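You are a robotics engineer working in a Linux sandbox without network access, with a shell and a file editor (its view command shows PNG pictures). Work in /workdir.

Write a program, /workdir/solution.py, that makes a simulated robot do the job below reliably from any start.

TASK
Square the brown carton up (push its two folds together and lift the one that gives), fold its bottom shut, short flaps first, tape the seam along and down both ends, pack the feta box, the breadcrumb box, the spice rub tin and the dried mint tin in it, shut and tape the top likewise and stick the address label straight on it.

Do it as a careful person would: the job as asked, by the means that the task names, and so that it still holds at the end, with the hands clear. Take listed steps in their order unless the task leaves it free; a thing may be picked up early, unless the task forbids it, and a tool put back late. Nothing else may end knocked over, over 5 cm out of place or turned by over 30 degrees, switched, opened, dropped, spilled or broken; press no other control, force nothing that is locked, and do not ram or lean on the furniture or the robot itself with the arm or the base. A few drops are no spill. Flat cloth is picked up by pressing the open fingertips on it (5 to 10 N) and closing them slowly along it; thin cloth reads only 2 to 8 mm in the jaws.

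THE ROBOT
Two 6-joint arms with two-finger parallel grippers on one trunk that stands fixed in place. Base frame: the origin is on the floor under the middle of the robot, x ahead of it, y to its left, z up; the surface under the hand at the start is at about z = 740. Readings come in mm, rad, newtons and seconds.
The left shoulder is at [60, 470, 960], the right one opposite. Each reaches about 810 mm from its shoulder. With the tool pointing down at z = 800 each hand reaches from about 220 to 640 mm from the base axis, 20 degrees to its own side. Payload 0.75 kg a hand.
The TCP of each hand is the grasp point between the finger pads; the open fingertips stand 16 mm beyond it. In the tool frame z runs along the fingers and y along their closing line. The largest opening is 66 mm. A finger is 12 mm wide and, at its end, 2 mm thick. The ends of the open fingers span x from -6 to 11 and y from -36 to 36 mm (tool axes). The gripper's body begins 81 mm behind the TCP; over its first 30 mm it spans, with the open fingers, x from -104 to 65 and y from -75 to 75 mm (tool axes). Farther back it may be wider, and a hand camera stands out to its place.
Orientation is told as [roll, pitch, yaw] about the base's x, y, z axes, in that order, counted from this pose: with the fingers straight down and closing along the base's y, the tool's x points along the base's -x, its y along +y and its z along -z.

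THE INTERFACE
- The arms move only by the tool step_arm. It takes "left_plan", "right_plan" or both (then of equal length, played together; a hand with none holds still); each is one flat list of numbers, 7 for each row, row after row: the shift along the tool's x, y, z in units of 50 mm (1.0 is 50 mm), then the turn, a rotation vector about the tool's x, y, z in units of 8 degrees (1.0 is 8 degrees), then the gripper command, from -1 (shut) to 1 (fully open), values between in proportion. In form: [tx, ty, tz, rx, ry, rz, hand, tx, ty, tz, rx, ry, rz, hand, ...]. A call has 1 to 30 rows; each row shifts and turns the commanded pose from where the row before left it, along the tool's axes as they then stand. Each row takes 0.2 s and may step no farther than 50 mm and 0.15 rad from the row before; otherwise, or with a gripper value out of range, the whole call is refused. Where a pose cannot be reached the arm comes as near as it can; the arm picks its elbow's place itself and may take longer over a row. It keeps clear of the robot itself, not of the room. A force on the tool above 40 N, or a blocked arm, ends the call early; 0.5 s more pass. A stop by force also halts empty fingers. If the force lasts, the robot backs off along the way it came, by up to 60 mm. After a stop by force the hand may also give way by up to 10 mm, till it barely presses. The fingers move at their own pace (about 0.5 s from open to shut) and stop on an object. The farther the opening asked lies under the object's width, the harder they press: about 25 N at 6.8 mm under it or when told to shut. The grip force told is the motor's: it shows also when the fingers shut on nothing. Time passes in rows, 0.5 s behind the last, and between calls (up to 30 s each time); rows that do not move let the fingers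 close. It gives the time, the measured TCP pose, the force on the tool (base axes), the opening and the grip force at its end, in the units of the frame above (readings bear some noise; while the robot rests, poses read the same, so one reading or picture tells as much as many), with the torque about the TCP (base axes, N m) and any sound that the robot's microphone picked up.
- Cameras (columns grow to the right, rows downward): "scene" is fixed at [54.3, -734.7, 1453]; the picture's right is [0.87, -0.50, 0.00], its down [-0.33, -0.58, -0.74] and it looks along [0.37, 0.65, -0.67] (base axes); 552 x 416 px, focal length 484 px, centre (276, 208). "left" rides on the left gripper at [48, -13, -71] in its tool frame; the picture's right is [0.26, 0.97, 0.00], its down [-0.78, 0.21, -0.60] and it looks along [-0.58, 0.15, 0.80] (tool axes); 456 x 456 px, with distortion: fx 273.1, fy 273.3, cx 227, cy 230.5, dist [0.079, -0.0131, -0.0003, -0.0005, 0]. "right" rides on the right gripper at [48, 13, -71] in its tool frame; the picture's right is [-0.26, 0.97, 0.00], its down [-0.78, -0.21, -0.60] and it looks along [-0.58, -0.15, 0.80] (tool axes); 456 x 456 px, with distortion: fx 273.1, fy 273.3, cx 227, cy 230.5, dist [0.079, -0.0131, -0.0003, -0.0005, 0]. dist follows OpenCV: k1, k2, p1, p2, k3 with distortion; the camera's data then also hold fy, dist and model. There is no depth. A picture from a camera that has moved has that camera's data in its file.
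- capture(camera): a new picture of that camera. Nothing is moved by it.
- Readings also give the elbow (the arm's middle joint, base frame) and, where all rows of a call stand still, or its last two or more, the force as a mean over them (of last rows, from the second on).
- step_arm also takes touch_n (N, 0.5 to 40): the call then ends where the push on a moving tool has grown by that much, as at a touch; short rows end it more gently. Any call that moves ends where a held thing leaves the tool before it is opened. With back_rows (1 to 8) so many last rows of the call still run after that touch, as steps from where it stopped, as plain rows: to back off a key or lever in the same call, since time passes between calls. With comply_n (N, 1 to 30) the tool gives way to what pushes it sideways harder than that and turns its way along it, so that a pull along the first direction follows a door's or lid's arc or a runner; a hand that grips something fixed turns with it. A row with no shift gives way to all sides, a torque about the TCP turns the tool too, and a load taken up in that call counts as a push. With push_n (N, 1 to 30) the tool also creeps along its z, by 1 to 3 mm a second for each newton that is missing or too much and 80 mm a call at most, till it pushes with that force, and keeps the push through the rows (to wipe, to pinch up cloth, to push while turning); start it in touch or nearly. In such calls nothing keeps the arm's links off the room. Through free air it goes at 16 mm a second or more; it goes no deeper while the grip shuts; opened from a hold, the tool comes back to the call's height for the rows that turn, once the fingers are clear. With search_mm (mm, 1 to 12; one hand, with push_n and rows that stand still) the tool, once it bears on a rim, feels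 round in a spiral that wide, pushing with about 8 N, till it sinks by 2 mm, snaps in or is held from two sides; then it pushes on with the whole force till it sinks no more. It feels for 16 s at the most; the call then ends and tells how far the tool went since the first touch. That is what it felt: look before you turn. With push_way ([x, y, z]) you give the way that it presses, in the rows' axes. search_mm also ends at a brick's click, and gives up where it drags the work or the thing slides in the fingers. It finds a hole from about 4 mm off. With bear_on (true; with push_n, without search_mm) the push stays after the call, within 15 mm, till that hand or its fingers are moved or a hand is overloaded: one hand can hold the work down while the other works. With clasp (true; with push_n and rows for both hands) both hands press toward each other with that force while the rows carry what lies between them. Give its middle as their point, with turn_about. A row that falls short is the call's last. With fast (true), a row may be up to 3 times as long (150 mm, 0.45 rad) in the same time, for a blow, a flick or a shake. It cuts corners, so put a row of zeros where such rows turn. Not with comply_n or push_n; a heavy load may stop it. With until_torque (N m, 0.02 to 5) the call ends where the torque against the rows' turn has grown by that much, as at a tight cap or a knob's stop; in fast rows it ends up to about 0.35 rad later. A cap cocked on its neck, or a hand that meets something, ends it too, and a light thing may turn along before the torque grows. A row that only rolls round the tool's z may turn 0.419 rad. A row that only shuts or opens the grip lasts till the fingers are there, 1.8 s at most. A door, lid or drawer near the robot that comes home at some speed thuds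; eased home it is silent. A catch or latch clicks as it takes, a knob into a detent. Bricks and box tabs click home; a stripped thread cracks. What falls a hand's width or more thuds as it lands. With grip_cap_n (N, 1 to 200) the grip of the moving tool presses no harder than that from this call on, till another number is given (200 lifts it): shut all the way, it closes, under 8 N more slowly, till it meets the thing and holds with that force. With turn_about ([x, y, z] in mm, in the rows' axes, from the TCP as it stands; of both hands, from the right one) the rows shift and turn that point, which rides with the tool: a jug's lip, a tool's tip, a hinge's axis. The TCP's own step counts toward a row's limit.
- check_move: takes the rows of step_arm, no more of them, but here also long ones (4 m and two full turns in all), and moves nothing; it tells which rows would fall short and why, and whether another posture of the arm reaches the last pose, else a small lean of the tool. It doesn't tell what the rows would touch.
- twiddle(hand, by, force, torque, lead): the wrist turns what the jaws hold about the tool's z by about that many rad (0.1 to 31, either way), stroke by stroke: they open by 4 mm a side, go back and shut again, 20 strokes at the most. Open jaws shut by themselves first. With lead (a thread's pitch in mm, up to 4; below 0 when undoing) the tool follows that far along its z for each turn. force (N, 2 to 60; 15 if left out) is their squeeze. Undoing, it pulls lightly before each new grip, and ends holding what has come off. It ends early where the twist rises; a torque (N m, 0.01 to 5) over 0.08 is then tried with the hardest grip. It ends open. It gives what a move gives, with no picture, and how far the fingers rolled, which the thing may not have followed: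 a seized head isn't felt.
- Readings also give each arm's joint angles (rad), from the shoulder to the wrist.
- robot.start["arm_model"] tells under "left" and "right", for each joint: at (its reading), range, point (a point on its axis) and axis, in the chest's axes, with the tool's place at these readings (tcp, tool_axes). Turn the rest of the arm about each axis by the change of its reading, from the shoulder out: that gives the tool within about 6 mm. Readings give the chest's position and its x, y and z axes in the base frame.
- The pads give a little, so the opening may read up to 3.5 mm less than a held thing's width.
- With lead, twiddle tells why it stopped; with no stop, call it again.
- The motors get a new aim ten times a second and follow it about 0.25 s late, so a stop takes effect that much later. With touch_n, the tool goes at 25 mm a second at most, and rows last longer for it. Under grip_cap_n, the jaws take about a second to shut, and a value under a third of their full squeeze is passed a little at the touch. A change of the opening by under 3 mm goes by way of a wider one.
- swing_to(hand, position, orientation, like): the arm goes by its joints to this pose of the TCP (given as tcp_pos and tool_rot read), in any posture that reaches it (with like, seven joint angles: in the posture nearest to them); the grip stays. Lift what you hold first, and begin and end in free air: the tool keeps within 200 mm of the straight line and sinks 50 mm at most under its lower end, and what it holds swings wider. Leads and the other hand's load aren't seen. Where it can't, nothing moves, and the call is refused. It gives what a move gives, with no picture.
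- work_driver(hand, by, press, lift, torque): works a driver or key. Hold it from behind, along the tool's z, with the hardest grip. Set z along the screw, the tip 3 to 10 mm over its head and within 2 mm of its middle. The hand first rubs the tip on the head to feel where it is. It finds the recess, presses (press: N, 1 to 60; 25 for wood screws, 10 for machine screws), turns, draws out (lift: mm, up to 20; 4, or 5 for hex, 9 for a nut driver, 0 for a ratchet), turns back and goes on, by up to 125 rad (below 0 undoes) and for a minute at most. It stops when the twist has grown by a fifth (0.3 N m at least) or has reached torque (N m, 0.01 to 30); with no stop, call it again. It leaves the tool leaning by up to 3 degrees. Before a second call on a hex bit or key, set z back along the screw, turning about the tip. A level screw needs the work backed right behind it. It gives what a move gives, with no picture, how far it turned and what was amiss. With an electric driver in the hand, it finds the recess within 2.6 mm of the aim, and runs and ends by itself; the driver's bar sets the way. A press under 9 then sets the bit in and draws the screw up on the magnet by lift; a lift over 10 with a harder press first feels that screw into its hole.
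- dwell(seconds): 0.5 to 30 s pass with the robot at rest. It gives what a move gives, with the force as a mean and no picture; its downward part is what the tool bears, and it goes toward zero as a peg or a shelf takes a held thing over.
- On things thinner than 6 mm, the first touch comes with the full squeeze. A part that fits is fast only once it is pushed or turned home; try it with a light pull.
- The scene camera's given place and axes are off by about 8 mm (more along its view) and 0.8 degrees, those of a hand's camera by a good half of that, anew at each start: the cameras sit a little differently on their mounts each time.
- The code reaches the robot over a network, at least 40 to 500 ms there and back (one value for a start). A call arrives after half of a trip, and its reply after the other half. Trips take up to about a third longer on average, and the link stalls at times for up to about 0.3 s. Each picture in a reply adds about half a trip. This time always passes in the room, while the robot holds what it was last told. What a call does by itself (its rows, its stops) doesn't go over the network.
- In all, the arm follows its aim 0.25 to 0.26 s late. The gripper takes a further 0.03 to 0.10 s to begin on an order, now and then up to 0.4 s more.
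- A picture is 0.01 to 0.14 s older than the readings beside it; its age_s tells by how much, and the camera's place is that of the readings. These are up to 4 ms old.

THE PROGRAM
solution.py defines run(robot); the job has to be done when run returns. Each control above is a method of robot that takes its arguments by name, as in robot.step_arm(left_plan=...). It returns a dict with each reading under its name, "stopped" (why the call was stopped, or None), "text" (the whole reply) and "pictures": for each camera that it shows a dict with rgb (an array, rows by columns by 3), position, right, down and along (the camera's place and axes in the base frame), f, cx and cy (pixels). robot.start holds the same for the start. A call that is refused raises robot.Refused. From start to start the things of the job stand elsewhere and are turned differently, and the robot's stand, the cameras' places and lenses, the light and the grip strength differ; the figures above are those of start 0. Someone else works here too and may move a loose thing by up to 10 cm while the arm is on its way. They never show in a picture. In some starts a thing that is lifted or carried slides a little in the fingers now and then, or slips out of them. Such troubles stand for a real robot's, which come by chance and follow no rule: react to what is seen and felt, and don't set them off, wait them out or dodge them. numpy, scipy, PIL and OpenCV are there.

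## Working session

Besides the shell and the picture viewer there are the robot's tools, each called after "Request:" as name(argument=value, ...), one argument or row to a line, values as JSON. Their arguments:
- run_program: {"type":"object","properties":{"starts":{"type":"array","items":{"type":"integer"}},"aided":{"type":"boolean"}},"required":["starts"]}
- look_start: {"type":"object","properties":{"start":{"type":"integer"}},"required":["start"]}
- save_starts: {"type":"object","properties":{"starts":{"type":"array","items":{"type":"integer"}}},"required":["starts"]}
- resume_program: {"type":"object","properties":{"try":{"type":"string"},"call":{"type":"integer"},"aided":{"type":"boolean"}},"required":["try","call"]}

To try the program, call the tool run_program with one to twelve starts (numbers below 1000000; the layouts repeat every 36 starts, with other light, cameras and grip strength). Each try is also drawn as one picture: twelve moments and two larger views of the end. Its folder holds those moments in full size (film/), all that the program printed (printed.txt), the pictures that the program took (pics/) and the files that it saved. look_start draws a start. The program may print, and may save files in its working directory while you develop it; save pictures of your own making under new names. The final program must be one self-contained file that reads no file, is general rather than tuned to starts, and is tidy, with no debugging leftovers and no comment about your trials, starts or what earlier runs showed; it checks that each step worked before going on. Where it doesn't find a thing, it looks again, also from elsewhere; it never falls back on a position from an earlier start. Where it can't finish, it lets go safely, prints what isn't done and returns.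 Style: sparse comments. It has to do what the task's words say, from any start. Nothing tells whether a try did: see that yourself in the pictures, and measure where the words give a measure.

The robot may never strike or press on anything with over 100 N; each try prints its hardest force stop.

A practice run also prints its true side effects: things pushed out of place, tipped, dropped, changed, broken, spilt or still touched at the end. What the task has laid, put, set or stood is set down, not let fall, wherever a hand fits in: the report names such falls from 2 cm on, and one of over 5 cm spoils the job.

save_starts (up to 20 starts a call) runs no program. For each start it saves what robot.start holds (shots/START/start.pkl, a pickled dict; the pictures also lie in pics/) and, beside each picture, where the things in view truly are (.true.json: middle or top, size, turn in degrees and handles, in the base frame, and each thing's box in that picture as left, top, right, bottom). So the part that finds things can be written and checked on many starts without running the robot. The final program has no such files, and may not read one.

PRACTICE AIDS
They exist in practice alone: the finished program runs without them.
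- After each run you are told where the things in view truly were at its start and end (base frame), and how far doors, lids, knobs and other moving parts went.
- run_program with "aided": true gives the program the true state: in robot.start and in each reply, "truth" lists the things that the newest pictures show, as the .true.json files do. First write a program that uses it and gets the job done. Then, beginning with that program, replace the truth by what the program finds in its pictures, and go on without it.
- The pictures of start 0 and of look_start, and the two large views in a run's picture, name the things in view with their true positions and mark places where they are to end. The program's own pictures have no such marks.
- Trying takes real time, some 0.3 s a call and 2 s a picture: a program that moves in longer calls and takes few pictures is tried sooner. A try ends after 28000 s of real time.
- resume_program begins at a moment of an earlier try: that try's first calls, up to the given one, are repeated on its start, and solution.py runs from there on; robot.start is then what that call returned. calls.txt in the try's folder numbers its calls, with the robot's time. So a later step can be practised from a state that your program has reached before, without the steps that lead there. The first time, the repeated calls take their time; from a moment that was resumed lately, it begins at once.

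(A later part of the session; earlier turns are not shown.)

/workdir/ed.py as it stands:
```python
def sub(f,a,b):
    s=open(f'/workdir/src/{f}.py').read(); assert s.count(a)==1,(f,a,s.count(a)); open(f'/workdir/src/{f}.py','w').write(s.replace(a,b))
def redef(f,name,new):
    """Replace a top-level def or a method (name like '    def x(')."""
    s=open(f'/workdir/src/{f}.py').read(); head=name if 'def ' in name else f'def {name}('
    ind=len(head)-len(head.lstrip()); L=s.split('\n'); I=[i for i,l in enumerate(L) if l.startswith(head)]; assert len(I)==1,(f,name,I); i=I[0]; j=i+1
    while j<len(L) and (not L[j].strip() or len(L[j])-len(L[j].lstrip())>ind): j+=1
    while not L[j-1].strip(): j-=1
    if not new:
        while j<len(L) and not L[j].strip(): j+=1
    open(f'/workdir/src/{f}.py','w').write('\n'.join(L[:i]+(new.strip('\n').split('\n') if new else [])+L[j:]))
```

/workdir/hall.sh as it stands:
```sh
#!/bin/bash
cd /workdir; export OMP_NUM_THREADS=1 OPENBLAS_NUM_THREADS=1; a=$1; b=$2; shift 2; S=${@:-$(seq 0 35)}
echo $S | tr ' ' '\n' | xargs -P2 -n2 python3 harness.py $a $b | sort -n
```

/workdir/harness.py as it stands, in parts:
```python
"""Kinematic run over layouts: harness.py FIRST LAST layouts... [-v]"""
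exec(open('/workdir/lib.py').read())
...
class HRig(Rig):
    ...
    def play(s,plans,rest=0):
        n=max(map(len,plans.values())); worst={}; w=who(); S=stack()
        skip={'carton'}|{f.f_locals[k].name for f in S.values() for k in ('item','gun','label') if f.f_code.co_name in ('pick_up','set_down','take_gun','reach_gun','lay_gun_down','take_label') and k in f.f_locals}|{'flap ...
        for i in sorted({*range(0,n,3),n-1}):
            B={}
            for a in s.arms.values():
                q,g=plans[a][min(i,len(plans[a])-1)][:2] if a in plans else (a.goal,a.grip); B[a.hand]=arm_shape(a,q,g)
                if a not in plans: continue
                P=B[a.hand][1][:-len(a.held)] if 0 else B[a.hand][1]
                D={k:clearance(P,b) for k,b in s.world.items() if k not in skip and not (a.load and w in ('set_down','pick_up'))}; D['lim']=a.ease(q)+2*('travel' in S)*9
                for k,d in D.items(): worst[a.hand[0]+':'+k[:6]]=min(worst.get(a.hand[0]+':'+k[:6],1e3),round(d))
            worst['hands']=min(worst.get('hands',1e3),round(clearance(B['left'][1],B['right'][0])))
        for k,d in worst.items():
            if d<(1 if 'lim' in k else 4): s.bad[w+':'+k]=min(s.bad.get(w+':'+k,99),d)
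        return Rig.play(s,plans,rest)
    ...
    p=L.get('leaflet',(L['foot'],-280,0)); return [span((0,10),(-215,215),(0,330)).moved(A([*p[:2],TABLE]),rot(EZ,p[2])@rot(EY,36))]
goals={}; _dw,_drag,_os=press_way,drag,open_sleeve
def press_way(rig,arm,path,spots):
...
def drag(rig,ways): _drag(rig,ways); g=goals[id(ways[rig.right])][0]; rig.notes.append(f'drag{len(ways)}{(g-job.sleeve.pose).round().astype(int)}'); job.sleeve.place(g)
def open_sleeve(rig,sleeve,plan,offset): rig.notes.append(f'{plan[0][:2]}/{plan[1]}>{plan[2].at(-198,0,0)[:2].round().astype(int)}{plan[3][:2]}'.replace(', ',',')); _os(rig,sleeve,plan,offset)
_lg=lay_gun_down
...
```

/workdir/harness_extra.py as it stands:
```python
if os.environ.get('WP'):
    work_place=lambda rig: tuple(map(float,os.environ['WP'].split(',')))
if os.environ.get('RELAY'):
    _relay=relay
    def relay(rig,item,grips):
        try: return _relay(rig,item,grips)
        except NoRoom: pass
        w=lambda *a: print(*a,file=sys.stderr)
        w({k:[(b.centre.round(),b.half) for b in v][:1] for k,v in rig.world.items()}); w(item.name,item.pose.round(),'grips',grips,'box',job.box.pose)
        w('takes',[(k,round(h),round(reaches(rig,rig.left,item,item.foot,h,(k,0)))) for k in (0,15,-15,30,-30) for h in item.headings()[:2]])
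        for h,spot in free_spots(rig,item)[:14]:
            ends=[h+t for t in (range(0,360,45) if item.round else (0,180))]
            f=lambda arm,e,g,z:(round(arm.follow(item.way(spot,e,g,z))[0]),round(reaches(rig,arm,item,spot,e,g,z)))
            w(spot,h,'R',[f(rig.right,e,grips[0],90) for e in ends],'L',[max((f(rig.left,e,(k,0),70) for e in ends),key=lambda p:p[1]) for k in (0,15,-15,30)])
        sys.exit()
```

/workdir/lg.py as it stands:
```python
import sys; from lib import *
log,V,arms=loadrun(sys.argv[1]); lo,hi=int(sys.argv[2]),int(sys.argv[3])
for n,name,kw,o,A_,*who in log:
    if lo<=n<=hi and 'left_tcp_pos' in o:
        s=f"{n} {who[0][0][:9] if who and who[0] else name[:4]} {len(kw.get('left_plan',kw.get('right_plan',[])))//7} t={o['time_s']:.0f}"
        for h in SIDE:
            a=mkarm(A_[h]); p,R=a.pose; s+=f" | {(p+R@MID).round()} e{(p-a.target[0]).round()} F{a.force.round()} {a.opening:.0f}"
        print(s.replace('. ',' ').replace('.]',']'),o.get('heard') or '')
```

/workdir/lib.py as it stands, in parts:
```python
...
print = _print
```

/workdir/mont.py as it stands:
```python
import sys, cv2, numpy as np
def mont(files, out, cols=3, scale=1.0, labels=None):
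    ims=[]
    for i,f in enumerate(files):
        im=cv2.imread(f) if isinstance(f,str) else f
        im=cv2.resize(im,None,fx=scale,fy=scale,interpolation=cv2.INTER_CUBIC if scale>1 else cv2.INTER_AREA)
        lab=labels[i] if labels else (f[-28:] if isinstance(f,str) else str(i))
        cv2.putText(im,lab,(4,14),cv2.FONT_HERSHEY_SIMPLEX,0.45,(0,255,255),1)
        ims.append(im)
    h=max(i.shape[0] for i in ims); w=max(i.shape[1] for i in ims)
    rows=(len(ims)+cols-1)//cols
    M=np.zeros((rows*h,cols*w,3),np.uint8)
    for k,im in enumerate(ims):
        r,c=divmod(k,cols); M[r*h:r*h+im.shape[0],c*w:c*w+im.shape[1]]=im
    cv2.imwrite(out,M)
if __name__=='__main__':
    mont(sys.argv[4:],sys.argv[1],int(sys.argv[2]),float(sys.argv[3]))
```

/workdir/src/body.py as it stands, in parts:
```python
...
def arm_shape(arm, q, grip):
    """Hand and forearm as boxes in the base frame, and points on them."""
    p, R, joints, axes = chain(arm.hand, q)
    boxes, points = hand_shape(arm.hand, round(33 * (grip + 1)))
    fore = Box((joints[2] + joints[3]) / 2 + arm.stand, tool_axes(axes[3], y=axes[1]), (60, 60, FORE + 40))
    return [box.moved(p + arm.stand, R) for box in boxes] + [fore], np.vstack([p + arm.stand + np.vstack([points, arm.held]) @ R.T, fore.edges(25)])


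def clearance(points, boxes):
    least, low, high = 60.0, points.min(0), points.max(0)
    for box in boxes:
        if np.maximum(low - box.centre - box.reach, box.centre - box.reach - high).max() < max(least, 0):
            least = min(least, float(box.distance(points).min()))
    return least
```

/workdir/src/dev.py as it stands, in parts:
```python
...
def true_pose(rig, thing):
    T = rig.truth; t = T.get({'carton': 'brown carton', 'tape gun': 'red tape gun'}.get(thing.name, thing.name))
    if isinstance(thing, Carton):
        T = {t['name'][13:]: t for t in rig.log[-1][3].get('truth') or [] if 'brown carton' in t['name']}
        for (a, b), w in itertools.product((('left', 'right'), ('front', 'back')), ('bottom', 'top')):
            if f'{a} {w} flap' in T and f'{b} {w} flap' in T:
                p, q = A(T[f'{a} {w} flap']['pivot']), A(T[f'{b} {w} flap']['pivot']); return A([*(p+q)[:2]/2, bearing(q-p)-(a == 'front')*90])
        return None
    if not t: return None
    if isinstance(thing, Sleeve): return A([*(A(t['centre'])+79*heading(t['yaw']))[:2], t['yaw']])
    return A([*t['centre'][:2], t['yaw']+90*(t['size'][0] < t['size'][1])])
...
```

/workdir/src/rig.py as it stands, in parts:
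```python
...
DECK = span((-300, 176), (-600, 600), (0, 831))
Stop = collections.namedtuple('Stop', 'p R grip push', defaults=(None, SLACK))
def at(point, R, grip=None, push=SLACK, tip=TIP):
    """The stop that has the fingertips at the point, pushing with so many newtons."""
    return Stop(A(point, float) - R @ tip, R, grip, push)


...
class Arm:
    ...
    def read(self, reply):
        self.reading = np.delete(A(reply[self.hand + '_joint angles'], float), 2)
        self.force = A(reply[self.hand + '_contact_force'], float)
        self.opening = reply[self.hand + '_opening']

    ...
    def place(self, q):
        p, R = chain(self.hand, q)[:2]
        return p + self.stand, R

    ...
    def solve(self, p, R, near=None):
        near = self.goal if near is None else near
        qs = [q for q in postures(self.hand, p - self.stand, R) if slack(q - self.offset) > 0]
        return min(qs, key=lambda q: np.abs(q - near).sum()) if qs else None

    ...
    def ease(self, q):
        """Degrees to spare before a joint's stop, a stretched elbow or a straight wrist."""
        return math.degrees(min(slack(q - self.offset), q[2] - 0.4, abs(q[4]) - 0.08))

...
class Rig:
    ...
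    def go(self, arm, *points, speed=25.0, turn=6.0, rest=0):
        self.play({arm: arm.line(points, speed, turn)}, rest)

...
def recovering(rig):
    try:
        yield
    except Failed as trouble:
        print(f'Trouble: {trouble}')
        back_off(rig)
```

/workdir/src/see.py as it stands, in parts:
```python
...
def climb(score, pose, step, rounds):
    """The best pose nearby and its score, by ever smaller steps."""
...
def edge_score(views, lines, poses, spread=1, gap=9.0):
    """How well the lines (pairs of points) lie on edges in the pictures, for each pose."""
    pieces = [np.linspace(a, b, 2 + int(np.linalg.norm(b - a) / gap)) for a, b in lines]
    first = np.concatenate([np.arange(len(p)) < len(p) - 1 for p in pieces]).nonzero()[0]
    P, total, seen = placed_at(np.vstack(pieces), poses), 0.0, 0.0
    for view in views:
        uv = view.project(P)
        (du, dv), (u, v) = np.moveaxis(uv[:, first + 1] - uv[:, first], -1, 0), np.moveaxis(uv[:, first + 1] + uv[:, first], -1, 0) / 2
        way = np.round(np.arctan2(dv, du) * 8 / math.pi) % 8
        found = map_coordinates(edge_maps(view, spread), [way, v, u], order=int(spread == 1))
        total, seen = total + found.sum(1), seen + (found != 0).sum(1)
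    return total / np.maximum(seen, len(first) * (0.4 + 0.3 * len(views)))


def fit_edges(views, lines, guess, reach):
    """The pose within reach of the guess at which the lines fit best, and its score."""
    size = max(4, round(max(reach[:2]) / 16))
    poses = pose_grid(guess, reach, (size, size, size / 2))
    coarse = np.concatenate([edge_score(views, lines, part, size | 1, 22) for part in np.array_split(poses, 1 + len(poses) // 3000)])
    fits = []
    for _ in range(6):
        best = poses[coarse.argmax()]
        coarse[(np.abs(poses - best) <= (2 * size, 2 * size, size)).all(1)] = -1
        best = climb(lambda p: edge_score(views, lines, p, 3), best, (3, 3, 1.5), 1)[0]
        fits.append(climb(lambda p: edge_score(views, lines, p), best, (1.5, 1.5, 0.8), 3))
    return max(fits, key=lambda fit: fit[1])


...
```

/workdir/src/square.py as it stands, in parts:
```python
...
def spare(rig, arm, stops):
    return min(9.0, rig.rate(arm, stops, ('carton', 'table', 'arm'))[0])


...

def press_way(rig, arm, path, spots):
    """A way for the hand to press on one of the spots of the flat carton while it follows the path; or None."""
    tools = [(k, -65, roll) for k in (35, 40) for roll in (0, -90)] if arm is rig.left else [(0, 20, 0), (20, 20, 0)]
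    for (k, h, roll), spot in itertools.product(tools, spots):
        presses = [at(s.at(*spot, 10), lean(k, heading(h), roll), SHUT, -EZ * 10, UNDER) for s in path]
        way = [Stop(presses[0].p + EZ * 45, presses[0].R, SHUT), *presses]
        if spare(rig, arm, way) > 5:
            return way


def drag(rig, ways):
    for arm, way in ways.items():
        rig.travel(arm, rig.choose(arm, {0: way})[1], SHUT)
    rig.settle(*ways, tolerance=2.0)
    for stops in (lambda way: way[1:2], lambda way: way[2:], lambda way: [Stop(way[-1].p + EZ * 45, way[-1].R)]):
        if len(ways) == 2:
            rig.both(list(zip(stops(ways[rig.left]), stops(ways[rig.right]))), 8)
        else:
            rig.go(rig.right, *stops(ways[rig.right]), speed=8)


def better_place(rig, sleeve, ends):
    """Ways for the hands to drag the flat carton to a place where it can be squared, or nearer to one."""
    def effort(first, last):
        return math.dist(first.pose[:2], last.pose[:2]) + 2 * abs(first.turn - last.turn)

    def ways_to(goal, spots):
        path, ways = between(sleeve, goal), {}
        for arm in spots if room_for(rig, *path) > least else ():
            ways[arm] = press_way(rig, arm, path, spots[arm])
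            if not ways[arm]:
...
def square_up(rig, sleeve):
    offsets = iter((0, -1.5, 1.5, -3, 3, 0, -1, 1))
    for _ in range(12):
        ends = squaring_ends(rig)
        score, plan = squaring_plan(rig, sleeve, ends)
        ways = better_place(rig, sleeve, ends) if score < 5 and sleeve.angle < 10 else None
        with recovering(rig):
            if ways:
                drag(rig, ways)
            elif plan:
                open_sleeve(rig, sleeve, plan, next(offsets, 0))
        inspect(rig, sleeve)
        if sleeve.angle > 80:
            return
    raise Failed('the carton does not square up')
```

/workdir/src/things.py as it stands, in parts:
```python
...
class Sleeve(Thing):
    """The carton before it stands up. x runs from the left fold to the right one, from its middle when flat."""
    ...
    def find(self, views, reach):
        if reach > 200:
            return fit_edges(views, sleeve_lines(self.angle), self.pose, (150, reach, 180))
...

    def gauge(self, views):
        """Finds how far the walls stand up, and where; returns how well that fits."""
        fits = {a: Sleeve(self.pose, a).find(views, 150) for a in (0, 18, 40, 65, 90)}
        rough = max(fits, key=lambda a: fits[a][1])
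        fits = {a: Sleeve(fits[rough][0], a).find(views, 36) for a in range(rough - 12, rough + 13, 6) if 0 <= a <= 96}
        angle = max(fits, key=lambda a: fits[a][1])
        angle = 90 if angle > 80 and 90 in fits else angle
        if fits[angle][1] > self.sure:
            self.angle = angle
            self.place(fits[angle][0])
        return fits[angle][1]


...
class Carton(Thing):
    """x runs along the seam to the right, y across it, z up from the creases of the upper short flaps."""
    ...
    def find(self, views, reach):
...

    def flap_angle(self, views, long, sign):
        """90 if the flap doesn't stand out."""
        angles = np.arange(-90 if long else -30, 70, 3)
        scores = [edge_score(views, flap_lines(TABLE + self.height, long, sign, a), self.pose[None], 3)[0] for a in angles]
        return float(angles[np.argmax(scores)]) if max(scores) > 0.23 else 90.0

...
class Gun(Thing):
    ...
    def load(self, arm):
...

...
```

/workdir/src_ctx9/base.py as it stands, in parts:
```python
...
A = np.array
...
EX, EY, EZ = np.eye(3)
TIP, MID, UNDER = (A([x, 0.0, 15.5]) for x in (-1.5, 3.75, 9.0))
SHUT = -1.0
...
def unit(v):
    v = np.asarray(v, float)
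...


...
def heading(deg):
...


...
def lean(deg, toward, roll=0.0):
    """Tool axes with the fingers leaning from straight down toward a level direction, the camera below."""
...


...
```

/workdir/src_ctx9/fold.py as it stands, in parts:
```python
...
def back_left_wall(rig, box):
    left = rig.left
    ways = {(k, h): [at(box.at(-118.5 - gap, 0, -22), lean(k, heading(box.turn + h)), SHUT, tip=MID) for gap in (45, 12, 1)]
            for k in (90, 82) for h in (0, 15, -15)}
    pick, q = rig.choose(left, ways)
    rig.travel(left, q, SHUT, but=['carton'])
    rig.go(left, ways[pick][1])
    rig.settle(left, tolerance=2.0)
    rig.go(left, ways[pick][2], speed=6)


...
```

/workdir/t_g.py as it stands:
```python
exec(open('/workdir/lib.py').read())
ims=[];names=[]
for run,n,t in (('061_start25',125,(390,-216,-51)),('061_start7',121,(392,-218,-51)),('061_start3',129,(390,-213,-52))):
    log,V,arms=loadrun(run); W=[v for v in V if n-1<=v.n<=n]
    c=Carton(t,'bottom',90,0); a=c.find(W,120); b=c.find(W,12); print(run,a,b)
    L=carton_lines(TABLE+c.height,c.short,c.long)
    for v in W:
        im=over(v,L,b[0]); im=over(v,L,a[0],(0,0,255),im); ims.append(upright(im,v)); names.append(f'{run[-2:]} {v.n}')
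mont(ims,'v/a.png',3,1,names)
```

View /workdir/v/a.png

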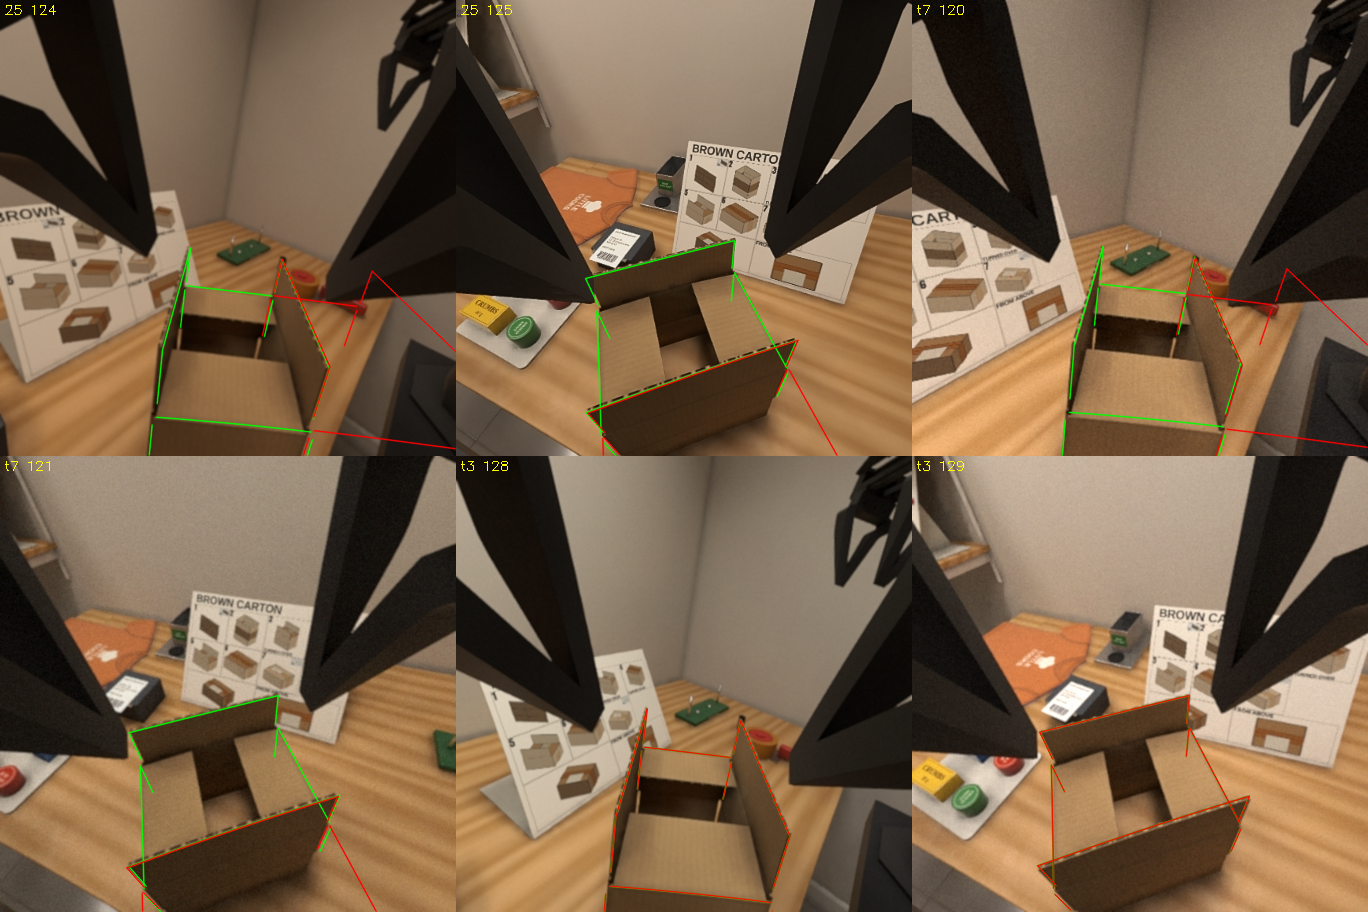

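```bash
cd /workdir; python3 - <<'EOF'
from ed import *
sub('see',"len(first) * (0.4 + 0.3 * len(views)))","len(first) * min(0.8 * len(views), 1 + 0.3 * len(views)))")
sub('see','''    fits = []
    for _ in range(6):
        best = poses[coarse.argmax()]
        coarse[(np.abs(poses - best) <= (2 * size, 2 * size, size)).all(1)] = -1
        best = climb(lambda p: edge_score(views, lines, p, 3), best, (3, 3, 1.5), 1)[0]
        fits.append(climb(lambda p: edge_score(views, lines, p), best, (1.5, 1.5, 0.8), 3))
    return max(fits, key=lambda fit: fit[1])''','''    best, fits = guess, []
    for _ in range(7):
        coarse[(np.abs(poses - best) <= (1.5 * size, 1.5 * size, size)).all(1)] = -1
        best = climb(lambda p: edge_score(views, lines, p, 3), best, (3, 3, 1.5), 1)[0]
        fits.append(climb(lambda p: edge_score(views, lines, p), best, (1.5, 1.5, 0.8), 3))
        best = poses[coarse.argmax()]
    return max(fits, key=lambda fit: fit[1] - 0.03 * math.dist(fit[0][:2], guess[:2]) / max(150, *reach[:2]))''')
sub('see',"coarse[(np.abs(poses - best) <= (1.5 * size, 1.5 * size, size)).all(1)] = -1","coarse[(np.abs(poses - best) <= A([2, 2, 1]) * size * bool(fits)).all(1)] = -1")
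sub('things',"np.arange(-90 if long else -30, 70, 3)","np.arange(-90 if long else -30, 61, 3)")
sub('things',"{a: Sleeve(self.pose, a).find(views, 150) for a in (0, 18, 40, 65, 90)}","{a: Sleeve(self.pose, a).find(views, 240 if len(views) > 3 and not a else 150) for a in (0, 18, 40, 65, 90)}")
EOF
python3 t_g.py; python3 lg.py 061_start11 52 70;  python3 lg.py 061_start3 53 58; python3 lg.py 061_start29 55 70
```

```text
061_start25 (array([ 388.88, -216.  ,  -50.  ]), np.float64(0.3024533246014569)) (array([ 388.88, -216.  ,  -50.  ]), np.float64(0.3024533246014569))
061_start7 (array([ 390.38, -222.5 ,  -51.2 ]), np.float64(0.2988163133792307)) (array([ 390.25, -222.12,  -51.3 ]), np.float64(0.2988580849479599))
061_start3 (array([ 389.25, -214.12,  -51.4 ]), np.float64(0.3225940498145851)) (array([ 389.25, -214.  ,  -51.3 ]), np.float64(0.32293074839823954))
53 drag 20 t=113 | [ 313 -136  798] e[-1  1  0] F[-5 10  2] 0 | [ 400 -746  855] e[ 1 -2  3] F[ 1 -2 -5] 44 
54 drag 30 t=120 | [ 314 -139  799] e[-0 -1  1] F[-3  9  2] 0 | [ 528 -277  795] e[-1 -1  0] F[-10  -4   1] 0 
55 drag 6 t=122 | [ 310 -134  748] e[-4  4 -5] F[-7 16 17] 0 | [ 523 -279  751] e[-5 -3  1] F[-7 -4 17] 0 
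56 drag 6 t=123 | [ 312 -173  748] e[-2  4 -5] F[-8 19 16] 0 | [ 527 -314  751] e[-1  2  1] F[12  5  2] 0 
57 drag 6 t=125 | [ 313 -178  798] e[-1 -0  0] F[-1  3 -5] 0 | [ 527 -318  795] e[-1 -2 -0] F[ 2  2 -4] 0 
58 inspect 10 t=128 | [ 313 -178  800] e[-1 -0  2] F[ 0 -0 -4] 0 | [ 347 -274 1069] e[-1 -1 -0] F[8 4 3] 65 
59 inspect 8 t=130 | [ 348  -40 1024] e[-1  1 -0] F[ 4 -7 -1] 66 | [ 347 -273 1069] e[-2 -1 -0] F[6 3 2] 65 
62 drag 8 t=138 | [ 313 -177  799] e[-1  1  1] F[-4 12  2] 0 | [ 346 -274 1068] e[-3 -1 -1] F[5 3 1] 65 
63 drag 13 t=141 | [ 313 -179  799] e[-1 -0  1] F[-4 11  3] 0 | [ 611 -298  797] e[-1 -1  2] F[-16  -4   1] 0 
64 drag 1 t=142 | [ 313 -179  799] e[-1 -0  1] F[-3 10  3] 0 | [ 614 -298  795] e[ 1 -1  0] F[-16  -5   0] 0 
65 drag 6 t=144 | [ 312 -176  750] e[-3  2 -4] F[-5 10 14] 0 | [ 609 -296  750] e[-3  1  0] F[-1  0 21] 0 
66 drag 27 t=150 | [ 400 -146  750] e[-8 -1 -4] F[-9 10 14] 0 | [ 510 -442  751] e[0 1 1] F[11  1  3] 0 
67 drag 6 t=152 | [ 406 -142  794] e[-2  2 -4] F[-1  1 -6] 0 | [ 509 -445  795] e[-1 -2 -0] F[-0 -1 -5] 0 
68 inspect 11 t=155 | [ 407 -143  797] e[-1  1 -1] F[ 0 -0 -4] 0 | [ 345 -304 1069] e[-1 -2  0] F[6 4 2] 66 
69 inspect 8 t=157 | [ 353  -76 1026] e[-1  1  2] F[-0  1 -5] 66 | [ 345 -304 1069] e[-2 -1 -1] F[5 2 2] 66 
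53 drag 17 t=107 | [436 -67 799] e[-2  0  1] F[-8  9  2] 0 | [ 402 -745  855] e[ 2 -1  3] F[ 2 -1 -4] 44 
54 drag 29 t=114 | [436 -69 799] e[-1 -2  1] F[-3  5  2] 0 | [ 359 -370  796] e[0 1 1] F[ 6  1 -4] 0 
55 drag 1 t=114 | [438 -68 798] e[ 1 -0 -0] F[ 1 -2  2] 0 | [ 359 -370  796] e[0 1 1] F[ 6  2 -4] 0 
56 drag 6 t=116 | [435 -63 750] e[-2  4 -3] F[-7 11 15] 0 | [ 356 -371  751] e[-3 -0  1] F[-3 -2 26] 0 
57 drag 10 t=119 | [368 -64 756] e[-3 -0  3] F[ 4 -8  6] 0 | [ 423 -374  749] e[-7 -1 -1] F[-14  -3  19] 0 
58 drag 6 t=120 | [368 -62 797] e[-3  2 -1] F[-1  1 -5] 0 | [ 429 -375  794] e[-1 -2 -1] F[-2 -1 -5] 0 
56 drag 29 t=116 | [ 352  391 1091] e[-2 -0  7] F[1 0 0] 66 | [ 380 -361  795] e[1 0 0] F[-6 -2  1] 0 
57 drag 6 t=117 | [ 352  391 1091] e[-2 -0  7] F[ 1 -1  0] 66 | [ 376 -361  753] e[-3  0  3] F[-4 -3 34] 0 
58 drag 12 t=120 | [ 352  391 1091] e[-2 -0  7] F[ 0 -0  0] 66 | [ 299 -382  753] e[7 2 3] F[10  3  7] 0 
59 drag 6 t=122 | [ 352  391 1091] e[-2 -0  7] F[ 0 -1 -0] 66 | [ 291 -384  794] e[-1  0 -1] F[-1  0 -7] 0 
60 inspect 9 t=125 | [ 352  391 1091] e[-2 -0  7] F[ 0 -0  1] 66 | [ 348 -363 1068] e[-1 -0 -1] F[ 2  1 -2] 66 
61 inspect 16 t=129 | [ 339 -102  966] e[-2 -0  1] F[-4  7 -1] 66 | [ 348 -362 1069] e[-1  0 -0] F[ 3  2 -1] 66 
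64 drag 9 t=136 | [ 340 -103  967] e[-2 -1  1] F[-2  4  1] 66 | [ 290 -292  796] e[4 3 1] F[1 0 4] 0 
65 drag 1 t=137 | [ 340 -103  967] e[-2 -1  1] F[-2  4  0] 66 | [ 283 -296  791] e[-3 -1 -4] F[ 5  4 -4] 0 
66 drag 1 t=138 | [ 340 -103  967] e[-2 -1  1] F[-2  3  1] 66 | [ 284 -296  794] e[-2 -1 -1] F[ 1  1 -6] 0 
67 drag 1 t=139 | [ 340 -103  967] e[-2 -1  1] F[-2  4  0] 66 | [ 286 -296  795] e[-0 -1 -0] F[-0 -0 -6] 0 
68 drag 6 t=140 | [ 340 -103  967] e[-2 -2  1] F[-2  4  0] 66 | [ 282 -299  751] e[-4 -4  1] F[-6 -4 25] 0 
69 drag 6 t=142 | [ 340 -103  967] e[-2 -2  1] F[-2  3  0] 66 | [ 254 -278  752] e[ 3 -3  2] F[7 3 2] 0 
70 drag 6 t=144 | [ 340 -103  967] e[-2 -2  1] F[-2  4  1] 66 | [ 251 -276  793] e[-1 -1 -2] F[ 0 -1 -6] 0 
```

```bash
cd /workdir; python3 - <<'EOF'
from ed import *
redef('square','press_way','''
def press_way(rig, arm, path, spots):
    """A way for the hand to press on one of the spots of the flat carton while it follows the path; or None."""
    tools = [(k, -65, roll) for k in (35, 40) for roll in (0, -90)] if arm is rig.left else [(0, 20, 0), (20, 20, 0)]
    for (k, h, roll), spot in itertools.product(tools, spots):
        points, R = [sleeve.at(*spot, 10) for sleeve in path], lean(k, heading(h), roll)
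        way = [at(b, R, SHUT, 3 * unit(b - a) - 8 * EZ, UNDER) for a, b in zip(points[:1] + points, points)]
        way = [Stop(way[0].p + EZ * 45, R, SHUT), *way]
        if spare(rig, arm, way) > 6:
            return way
''')
sub('square','''def drag(rig, ways):
''','''def drag(rig, sleeve, goal, ways):
''')
sub('square','''            rig.go(rig.right, *stops(ways[rig.right]), speed=8)
''','''            rig.go(rig.right, *stops(ways[rig.right]), speed=8)
    sleeve.place(goal.pose)
''')
sub('square','''                return None
        return ways
''','''                return None
        return ways and (goal, ways)
''')
sub('square','"""Ways for the hands to drag the flat carton to a place where it can be squared, or nearer to one."""','"""A place where the flat carton can be squared, or one nearer to that, and ways for the hands to drag it there."""')
sub('square','''        ways = better_place(rig, sleeve, ends) if score < 5 and sleeve.angle < 10 else None
        with recovering(rig):
            if ways:
                drag(rig, ways)''','''        move = better_place(rig, sleeve, ends) if score < 5 and sleeve.angle < 10 else None
        with recovering(rig):
            if move:
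                drag(rig, sleeve, *move)''')
s=open('harness.py').read()
i=s.index('goals={}; _dw'); j=s.index('def open_sleeve')
s=s[:i]+'''_drag,_os=drag,open_sleeve
def drag(rig,sleeve,goal,ways): rig.notes.append(f'drag{len(ways)}{(goal.pose-sleeve.pose).round().astype(int)}'); _drag(rig,sleeve,goal,ways)
'''+s[j:]
s=s.replace("D['lim']=a.ease(q)+2*('travel' in S)*9","D['lim']=a.ease(q)+2*('travel' in S)*9; D['deck']=clearance(arm_shape(a,q,1.)[1],[DECK])")
open('harness.py','w').write(s)
EOF
time ./hall.sh 0 10 | sed 's/ set_down:r=[24]//g; s/ pin_aside:l:lim=-1//'
```

```text
0 FAILED the top flaps do not fold t=896 p=62 cpu=10 drag2[-13 -16  18] (29,35)/25>[ 340 -150](44,20) clasp_and_turn:l=4 clasp_and_turn:l:deck=2 Trouble: the left arm finds no room to work
1 FAILED the top flaps do not fold t=892 p=63 cpu=7 (35,35)/25>[ 340 -150](44,20) clasp_and_turn:l=4 clasp_and_turn:l:deck=2 Trouble: the left arm finds no room to work
2 FAILED the carton does not square up t=100 p=30 cpu=31
3 FAILED the top flaps do not fold t=907 p=65 cpu=9 drag2[  4 -19  25] (35,35)/25>[405 -95](44,5) clasp_and_turn:l=4 clasp_and_turn:l:deck=2 Trouble: the left arm finds no room to work
4 FAILED the top flaps do not fold t=908 p=65 cpu=8 drag2[-10 -27   0] (29,35)/25>[405 -95](44,5) clasp_and_turn:l=4 clasp_and_turn:l:deck=2 Trouble: the left arm finds no room to work
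5 FAILED the top flaps do not fold t=898 p=63 cpu=7 (29,20)/25>[405 -95](44,5) clasp_and_turn:l=4 clasp_and_turn:l:deck=2 Trouble: the left arm finds no room to work
6 FAILED the top flaps do not fold t=894 p=63 cpu=7 (35,20)/25>[ 340 -150](44,20) clasp_and_turn:l=4 clasp_and_turn:l:deck=2 Trouble: the left arm finds no room to work
7 FAILED the top flaps do not fold t=892 p=63 cpu=6 (35,20)/25>[405 -95](44,5) clasp_and_turn:l=4 clasp_and_turn:l:deck=2 Trouble: the left arm finds no room to work
8 FAILED the top flaps do not fold t=880 p=62 cpu=8 drag2[-9  2 16] (40,35)/25>[405 -95](44,5) clasp_and_turn:l=4 clasp_and_turn:l:deck=2 Trouble: the left arm finds no room to work
9 FAILED the top flaps do not fold t=895 p=62 cpu=10 drag2[ 1 -3 12] (29,20)/25>[ 340 -150](44,20) clasp_and_turn:l=4 clasp_and_turn:l:deck=2 Trouble: the left arm finds no room to work
10 FAILED the top flaps do not fold t=883 p=62 cpu=9 drag2[ 24 -14   0] (29,20)/25>[405 -95](44,5) clasp_and_turn:l=4 set_down:r=-1 clasp_and_turn:l:deck=2 Trouble: the left arm finds no room to work
11 FAILED the top flaps do not fold t=904 p=64 cpu=12 drag1[-23 -87   0] drag2[-50  -5 -60] (35,20)/25>[ 315 -175](44,5) clasp_and_turn:l=4 open_sleeve:l:board=2 clasp_and_turn:l:deck=2 Trouble: the left arm finds no room to work
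12 FAILED the top flaps do not fold t=910 p=65 cpu=9 drag2[-43   7   0] (29,35)/25>[405 -95](44,5) clasp_and_turn:l=4 clasp_and_turn:l:deck=2 Trouble: the left arm finds no room to work
13 FAILED the top flaps do not fold t=896 p=63 cpu=7 (35,35)/25>[405 -95](44,5) clasp_and_turn:l=4 clasp_and_turn:l:deck=2 Trouble: the left arm finds no room to work
14 FAILED the top flaps do not fold t=884 p=62 cpu=9 drag2[ -6 -43   0] (29,20)/25>[405 -95](44,5) clasp_and_turn:l=4 set_down:r=-1 clasp_and_turn:l:deck=2 Trouble: the left arm finds no room to work
15 FAILED the top flaps do not fold t=907 p=64 cpu=13 drag2[-87 -23   0] drag2[-4 -2 15] (35,35)/25>[ 315 -175](44,5) clasp_and_turn:l=4 open_sleeve:l:board=2 clasp_and_turn:l:deck=2 Trouble: the left arm finds no room to work
16 FAILED the top flaps do not fold t=906 p=64 cpu=18 drag2[-46 -46   0] drag2[ 1  4 20] (29,35)/25>[ 315 -175](44,5) clasp_and_turn:l=4 clasp_and_turn:l:deck=2 Trouble: the left arm finds no room to work
17 FAILED the top flaps do not fold t=912 p=65 cpu=9 drag2[ 8 -5 11] (35,35)/25>[405 -95](44,5) clasp_and_turn:l=4 clasp_and_turn:l:deck=2 Trouble: the left arm finds no room to work
18 FAILED the top flaps do not fold t=885 p=62 cpu=10 drag1[-17  63   0] (35,20)/25>[ 375 -135](44,5) clasp_and_turn:l=4 clasp_and_turn:l:deck=2 Trouble: the left arm finds no room to work
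19 FAILED the top flaps do not fold t=895 p=63 cpu=7 (40,35)/25>[ 405 -122](50,5) clasp_and_turn:l=4 clasp_and_turn:l:deck=2 Trouble: the left arm finds no room to work
20 FAILED the top flaps do not fold t=897 p=63 cpu=7 (35,35)/25>[405 -95](44,5) clasp_and_turn:l=4 clasp_and_turn:l:deck=2 Trouble: the left arm finds no room to work
21 FAILED the top flaps do not fold t=901 p=63 cpu=7 (35,35)/25>[ 340 -150](44,20) clasp_and_turn:l=4 clasp_and_turn:l:deck=2 Trouble: the left arm finds no room to work
22 FAILED the top flaps do not fold t=896 p=63 cpu=7 (35,20)/25>[405 -95](44,5) clasp_and_turn:l=4 clasp_and_turn:l:deck=2 Trouble: the left arm finds no room to work
23 FAILED the top flaps do not fold t=895 p=63 cpu=7 (35,20)/25>[405 -95](44,5) clasp_and_turn:l=4 clasp_and_turn:l:deck=2 Trouble: the left arm finds no room to work
24 FAILED the top flaps do not fold t=894 p=63 cpu=7 (35,35)/25>[ 340 -150](44,20) clasp_and_turn:l=4 clasp_and_turn:l:deck=2 Trouble: the left arm finds no room to work
25 FAILED the top flaps do not fold t=889 p=63 cpu=7 (35,35)/25>[405 -95](44,5) clasp_and_turn:l=4 clasp_and_turn:l:deck=2 Trouble: the left arm finds no room to work
26 FAILED the top flaps do not fold t=890 p=62 cpu=9 drag1[-17  63   0] (35,20)/25>[ 375 -135](44,5) clasp_and_turn:l=4 clasp_and_turn:l:deck=2 Trouble: the left arm finds no room to work
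27 FAILED the top flaps do not fold t=896 p=63 cpu=7 (29,20)/25>[405 -95](44,5) clasp_and_turn:l=4 clasp_and_turn:l:deck=2 Trouble: the left arm finds no room to work
28 FAILED the top flaps do not fold t=885 p=62 cpu=9 drag2[-28 -22   0] (29,35)/25>[ 375 -135](44,5) clasp_and_turn:l=4 clasp_and_turn:l:deck=2 Trouble: the left arm finds no room to work
29 FAILED the top flaps do not fold t=864 p=61 cpu=10 drag1[-87 -23   0] drag1[-17  10   0] (35,35)/25>[ 315 -175](44,5) clasp_and_turn:l=4 clasp_and_turn:r=4 clasp_and_turn:l:deck=2 Trouble: the left arm finds no room to work
30 FAILED the top flaps do not fold t=885 p=62 cpu=10 drag2[-42 -45   0] (29,35)/25>[ 375 -135](44,5) clasp_and_turn:l=4 set_down:r=-1 clasp_and_turn:l:deck=2 Trouble: the left arm finds no room to work
31 FAILED the top flaps do not fold t=894 p=63 cpu=7 (35,20)/25>[ 340 -150](44,20) clasp_and_turn:l=4 clasp_and_turn:l:deck=2 Trouble: the left arm finds no room to work
32 FAILED the top flaps do not fold t=892 p=63 cpu=7 (35,20)/25>[405 -95](44,5) clasp_and_turn:l=4 clasp_and_turn:l:deck=2 Trouble: the left arm finds no room to work
33 FAILED the top flaps do not fold t=899 p=63 cpu=7 (35,35)/25>[ 340 -150](44,20) clasp_and_turn:l=4 clasp_and_turn:l:deck=2 Trouble: the left arm finds no room to work
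34 FAILED the top flaps do not fold t=895 p=62 cpu=10 drag2[-21 -76   0] (29,35)/25>[ 375 -135](44,5) clasp_and_turn:l=4 open_sleeve:l:board=3 clasp_and_turn:l:deck=2 Trouble: the left arm finds no room to work
35 FAILED the top flaps do not fold t=889 p=62 cpu=11 drag2[ -7 -40   3] (29,35)/25>[ 340 -150](44,20) clasp_and_turn:l=4 open_sleeve:l:board=3 clasp_and_turn:l:deck=2 Trouble: the left arm finds no room to work
real	2m55.717s
user	5m36.386s
sys	0m0.816s
```

```bash
cd /workdir; python3 - <<'EOF'
from ed import *
sub('fold','''    ways = {(k, h): [at(box.at(-118.5 - gap, 0, -22), lean(k, heading(box.turn + h)), SHUT, tip=MID) for gap in (45, 12, 1)]
            for k in (90, 82) for h in (0, 15, -15)}
''','''    ways = {(k, h, roll): [at(box.at(-118.5 - gap, 0, -22), lean(k, heading(box.turn + h), roll), SHUT, tip=UNDER if roll else MID)
                           for gap in (45, 12, 1)] for k in (90, 82, 74, 66, 58) for h in (0, -15, 15, -30) for roll in (0, 180)}
''')
sub('fold',"tip=UNDER if roll else MID","tip=MID")
EOF
python3 harness.py 0 10 25 -v | grep -v 'pick_up\|set_down\|reach_gun\|locate\|pick survey\|pick square_up\|pick [a-z_]* left 6\|pick [a-z_]* right 6' | cut -c1-130
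```

```text
   pick open_sleeve left 13 0 [50. 46. 73.  6. 26. 80.]
   pick open_sleeve right 44 0 [ -10.   26.  106.   30.   57. -119.]
   pick clasp_and_turn left 25 (0, 0, 1) [ 46.  37.  89. -83. -36.  62.]
   pick clasp_and_turn right 12 180 [-17.  35. 117.  80.  95. -63.]
   pick stand_up right 13 (12, 37.36075856896095, 0) [ 40. -10.  65.  -1. 113.   3.]
   pick stand_up left 34 (34, -64.0065426834237, 0) [66. 14. 57. -1. 75.  2.]
   pick fold_short_flaps left 21 (58, 10, 0) [ 73.  24.  89. -65.  29.  80.]
   pick fold_short_flaps right 21 (44, 156, 30) [  2.  29.  73.  43.  90. -77.]
   pick crease_short_flap right 9 45 [ 14.  22.  79.  22.  89. -71.]
   pick back_left_wall left 26 (90, 0, 0) [ 75.  40. 108.  27. -60. -14.]
   pick crease_short_flap right 8 45 [ 61.  20.  82. -22.  88. 161.]
   pick fold_flaps right 13 (12, 37.36075856896095, 0) [ 40. -10.  65.  -1. 113.   3.]
   pick fold_flaps left 34 (34, -64.0065426834237, 0) [66. 14. 57. -1. 75.  2.]
   pick reach_long_flap right 43 (48, 163) [  16.  -11.  117.   48.   83. -105.]
   pick reach_long_flap left 14 (56, -4) [56. 34. 58. -1. 31.  1.]
   pick fold_flaps right 13 (12, 37.36075856896095, 0) [ 40. -10.  65.  -1. 113.   3.]
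   pick fold_flaps left 34 (34, -64.0065426834237, 0) [66. 14. 57. -1. 75.  2.]
   pick hold_seam left 22 (54, 0) [ 69.  41.  51. -23.  37.  29.]
   pick aim_gun right 23 0 [  7.  -8.  94.  27.  50. -42.]
   pick pin_aside left 13 (56, -46) [ 50.  49.  48.  52.  52. -70.]
   pick tape_seam right 13 (12, 37.36075856896095, 0) [ 40. -10.  65.  -1. 113.   3.]
   pick tape_seam left 34 (34, -64.0065426834237, 0) [66. 14. 57. -1. 75.  2.]
   pick clasp_and_turn left 4 (-90, -15, 1) [ 66.  31. 105.  -1. -26.  91.]
   pick clasp_and_turn right 8 180 [ -2.  51.  62.  48. 111.  50.]
   pick turn_over right 29 (12, 37.36075856896095, 0) [ 40. -17.  88.  -1.  97.   3.]
   pick turn_over left 24 (27, -64.0065426834237, 0) [66. 25. 47. -1. 81.  2.]
   pick spread_long_flaps left 7 (52, -20) [ 57.  43.  55.  23.  33. -29.]
   pick spread_long_flaps right 44 (20, 180) [  32.    4.  104.   21.   75. -102.]
   pick open_wide right 29 (12, 37.36075856896095, 0) [ 40. -17.  88.  -1.  97.   3.]
   pick open_wide left 24 (27, -64.0065426834237, 0) [66. 25. 47. -1. 81.  2.]
   pick pack_all right 29 (12, 37.36075856896095, 0) [ 40. -17.  88.  -1.  97.   3.]
   pick pack_all left 24 (27, -64.0065426834237, 0) [66. 25. 47. -1. 81.  2.]
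   pick fold_short_flaps left 20 (58, 10, 0) [ 73.  31.  94. -87.  26. 104.]
   pick fold_short_flaps right 31 (44, 156, 30) [  2.  34.  80.  43.  81. -85.]
   pick crease_short_flap right 41 45 [ 14.  26.  87.  22.  78. -76.]
   pick back_left_wall left 14 (90, -30, 0) [ 59.  52. 103. -25. -68.  10.]
   pick crease_short_flap right 7 -45 [ 61.  26.  88. -23.  77.  75.]
   pick fold_flaps right 29 (12, 37.36075856896095, 0) [ 40. -17.  88.  -1.  97.   3.]
   pick fold_flaps left 24 (27, -64.0065426834237, 0) [66. 25. 47. -1. 81.  2.]
   pick reach_long_flap right 35 (48, 163) [  11.   -8.  141.   52.   69. -129.]
   pick reach_long_flap left 18 (56, -34) [ 42.  49.  56.  56.  45. -75.]
   pick fold_flaps right 29 (12, 37.36075856896095, 0) [ 40. -17.  88.  -1.  97.   3.]
   pick fold_flaps left 24 (27, -64.0065426834237, 0) [66. 25. 47. -1. 81.  2.]
   pick hold_seam left 14 (54, 0) [ 69.  44.  60. -32.  26.  40.]
Trouble: the right arm finds no room to work
   pick tape_seam right 29 (12, 37.36075856896095, 0) [ 40. -17.  88.  -1.  97.   3.]
   pick tape_seam left 24 (27, -64.0065426834237, 0) [66. 25. 47. -1. 81.  2.]
   pick hold_seam left 14 (54, 0) [ 69.  44.  60. -32.  26.  40.]
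Trouble: the right arm finds no room to work
   pick tape_seam right 29 (12, 37.36075856896095, 0) [ 40. -17.  88.  -1.  97.   3.]
   pick tape_seam left 24 (27, -64.0065426834237, 0) [66. 25. 47. -1. 81.  2.]
   pick hold_seam left 14 (54, 0) [ 69.  44.  60. -32.  26.  40.]
Trouble: the right arm finds no room to work
   pick tape_seam right 29 (12, 37.36075856896095, 0) [ 40. -17.  88.  -1.  97.   3.]
   pick tape_seam left 24 (27, -64.0065426834237, 0) [66. 25. 47. -1. 81.  2.]
   pick hold_seam left 14 (54, 0) [ 69.  44.  60. -32.  26.  40.]
Trouble: the right arm finds no room to work
   pick tape_seam right 29 (12, 37.36075856896095, 0) [ 40. -17.  88.  -1.  97.   3.]
   pick tape_seam left 24 (27, -64.0065426834237, 0) [66. 25. 47. -1. 81.  2.]
   pick hold_seam left 14 (54, 0) [ 69.  44.  60. -32.  26.  40.]
Trouble: the right arm finds no room to work
   pick tape_seam right 29 (12, 37.36075856896095, 0) [ 40. -17.  88.  -1.  97.   3.]
   pick tape_seam left 24 (27, -64.0065426834237, 0) [66. 25. 47. -1. 81.  2.]
   pick hold_seam left 14 (54, 0) [ 69.  44.  60. -32.  26.  40.]
Trouble: the right arm finds no room to work
   pick tape_seam right 29 (12, 37.36075856896095, 0) [ 40. -17.  88.  -1.  97.   3.]
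   pick tape_seam left 24 (27, -64.0065426834237, 0) [66. 25. 47. -1. 81.  2.]
```

```bash
cd /workdir; cat > t_deck.py <<'EOF'
exec(open('/workdir/lib.py').read())
rig=Rig(type('R',(),dict(start=pickle.load(open('shots/0/start.pkl','rb'))))); a=rig.right; gun=Gun(); gun.load(a)
for pose in ((394,-215,-52),(376,-275,-49)):
  box=Carton(pose,'top',90,90)
  for x,z in ((-130.5,-4),(-130.5,-50),(-130.5,-58),(-165,-50)):
    o=[]
    for g in (52,60,64,68,72,77):
        s=gun.on(box,x,z,g); q=a.solve(s.p,s.R,np.radians([60,30,80,0,80,0])); 
        B,P=arm_shape(a,q,-1.); a.held,h=np.zeros((0,3)),a.held; P0=arm_shape(a,q,1.)[1]; a.held=h
        o.append(f'{g}:{clearance(P0,[DECK]):.0f}/{clearance(P,[DECK]):.0f}/e{a.ease(q):.0f}')
    print(pose,x,z,*o)
EOF
python3 t_deck.py
```

```text
(394, -215, -52) -130.5 -4 52:60/60/e44 60:60/60/e38 64:60/60/e34 68:52/52/e31 72:37/37/e27 77:18/18/e23
(394, -215, -52) -130.5 -50 52:60/60/e40 60:35/35/e33 64:21/21/e29 68:6/6/e25 72:-9/-9/e22 77:-28/-28/e17
(394, -215, -52) -130.5 -58 52:54/55/e39 60:27/27/e32 64:13/13/e28 68:-2/-2/e24 72:-17/-17/e21 77:-36/-36/e16
(394, -215, -52) -165 -50 52:60/57/e35 60:35/35/e28 64:21/21/e24 68:6/6/e21 72:-9/-9/e17 77:-28/-28/e12
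(376, -275, -49) -130.5 -4 52:60/60/e52 60:60/60/e47 64:60/60/e44 68:52/52/e42 72:37/37/e38 77:18/18/e34
(376, -275, -49) -130.5 -50 52:60/54/e51 60:35/35/e43 64:21/21/e39 68:6/6/e36 72:-9/-9/e32 77:-28/-28/e27
(376, -275, -49) -130.5 -58 52:52/49/e50 60:27/27/e42 64:13/13/e38 68:-2/-2/e34 72:-17/-17/e31 77:-36/-36/e26
(376, -275, -49) -165 -50 52:60/37/e47 60:35/26/e39 64:21/20/e36 68:6/6/e32 72:-9/-9/e28 77:-28/-28/e24
```

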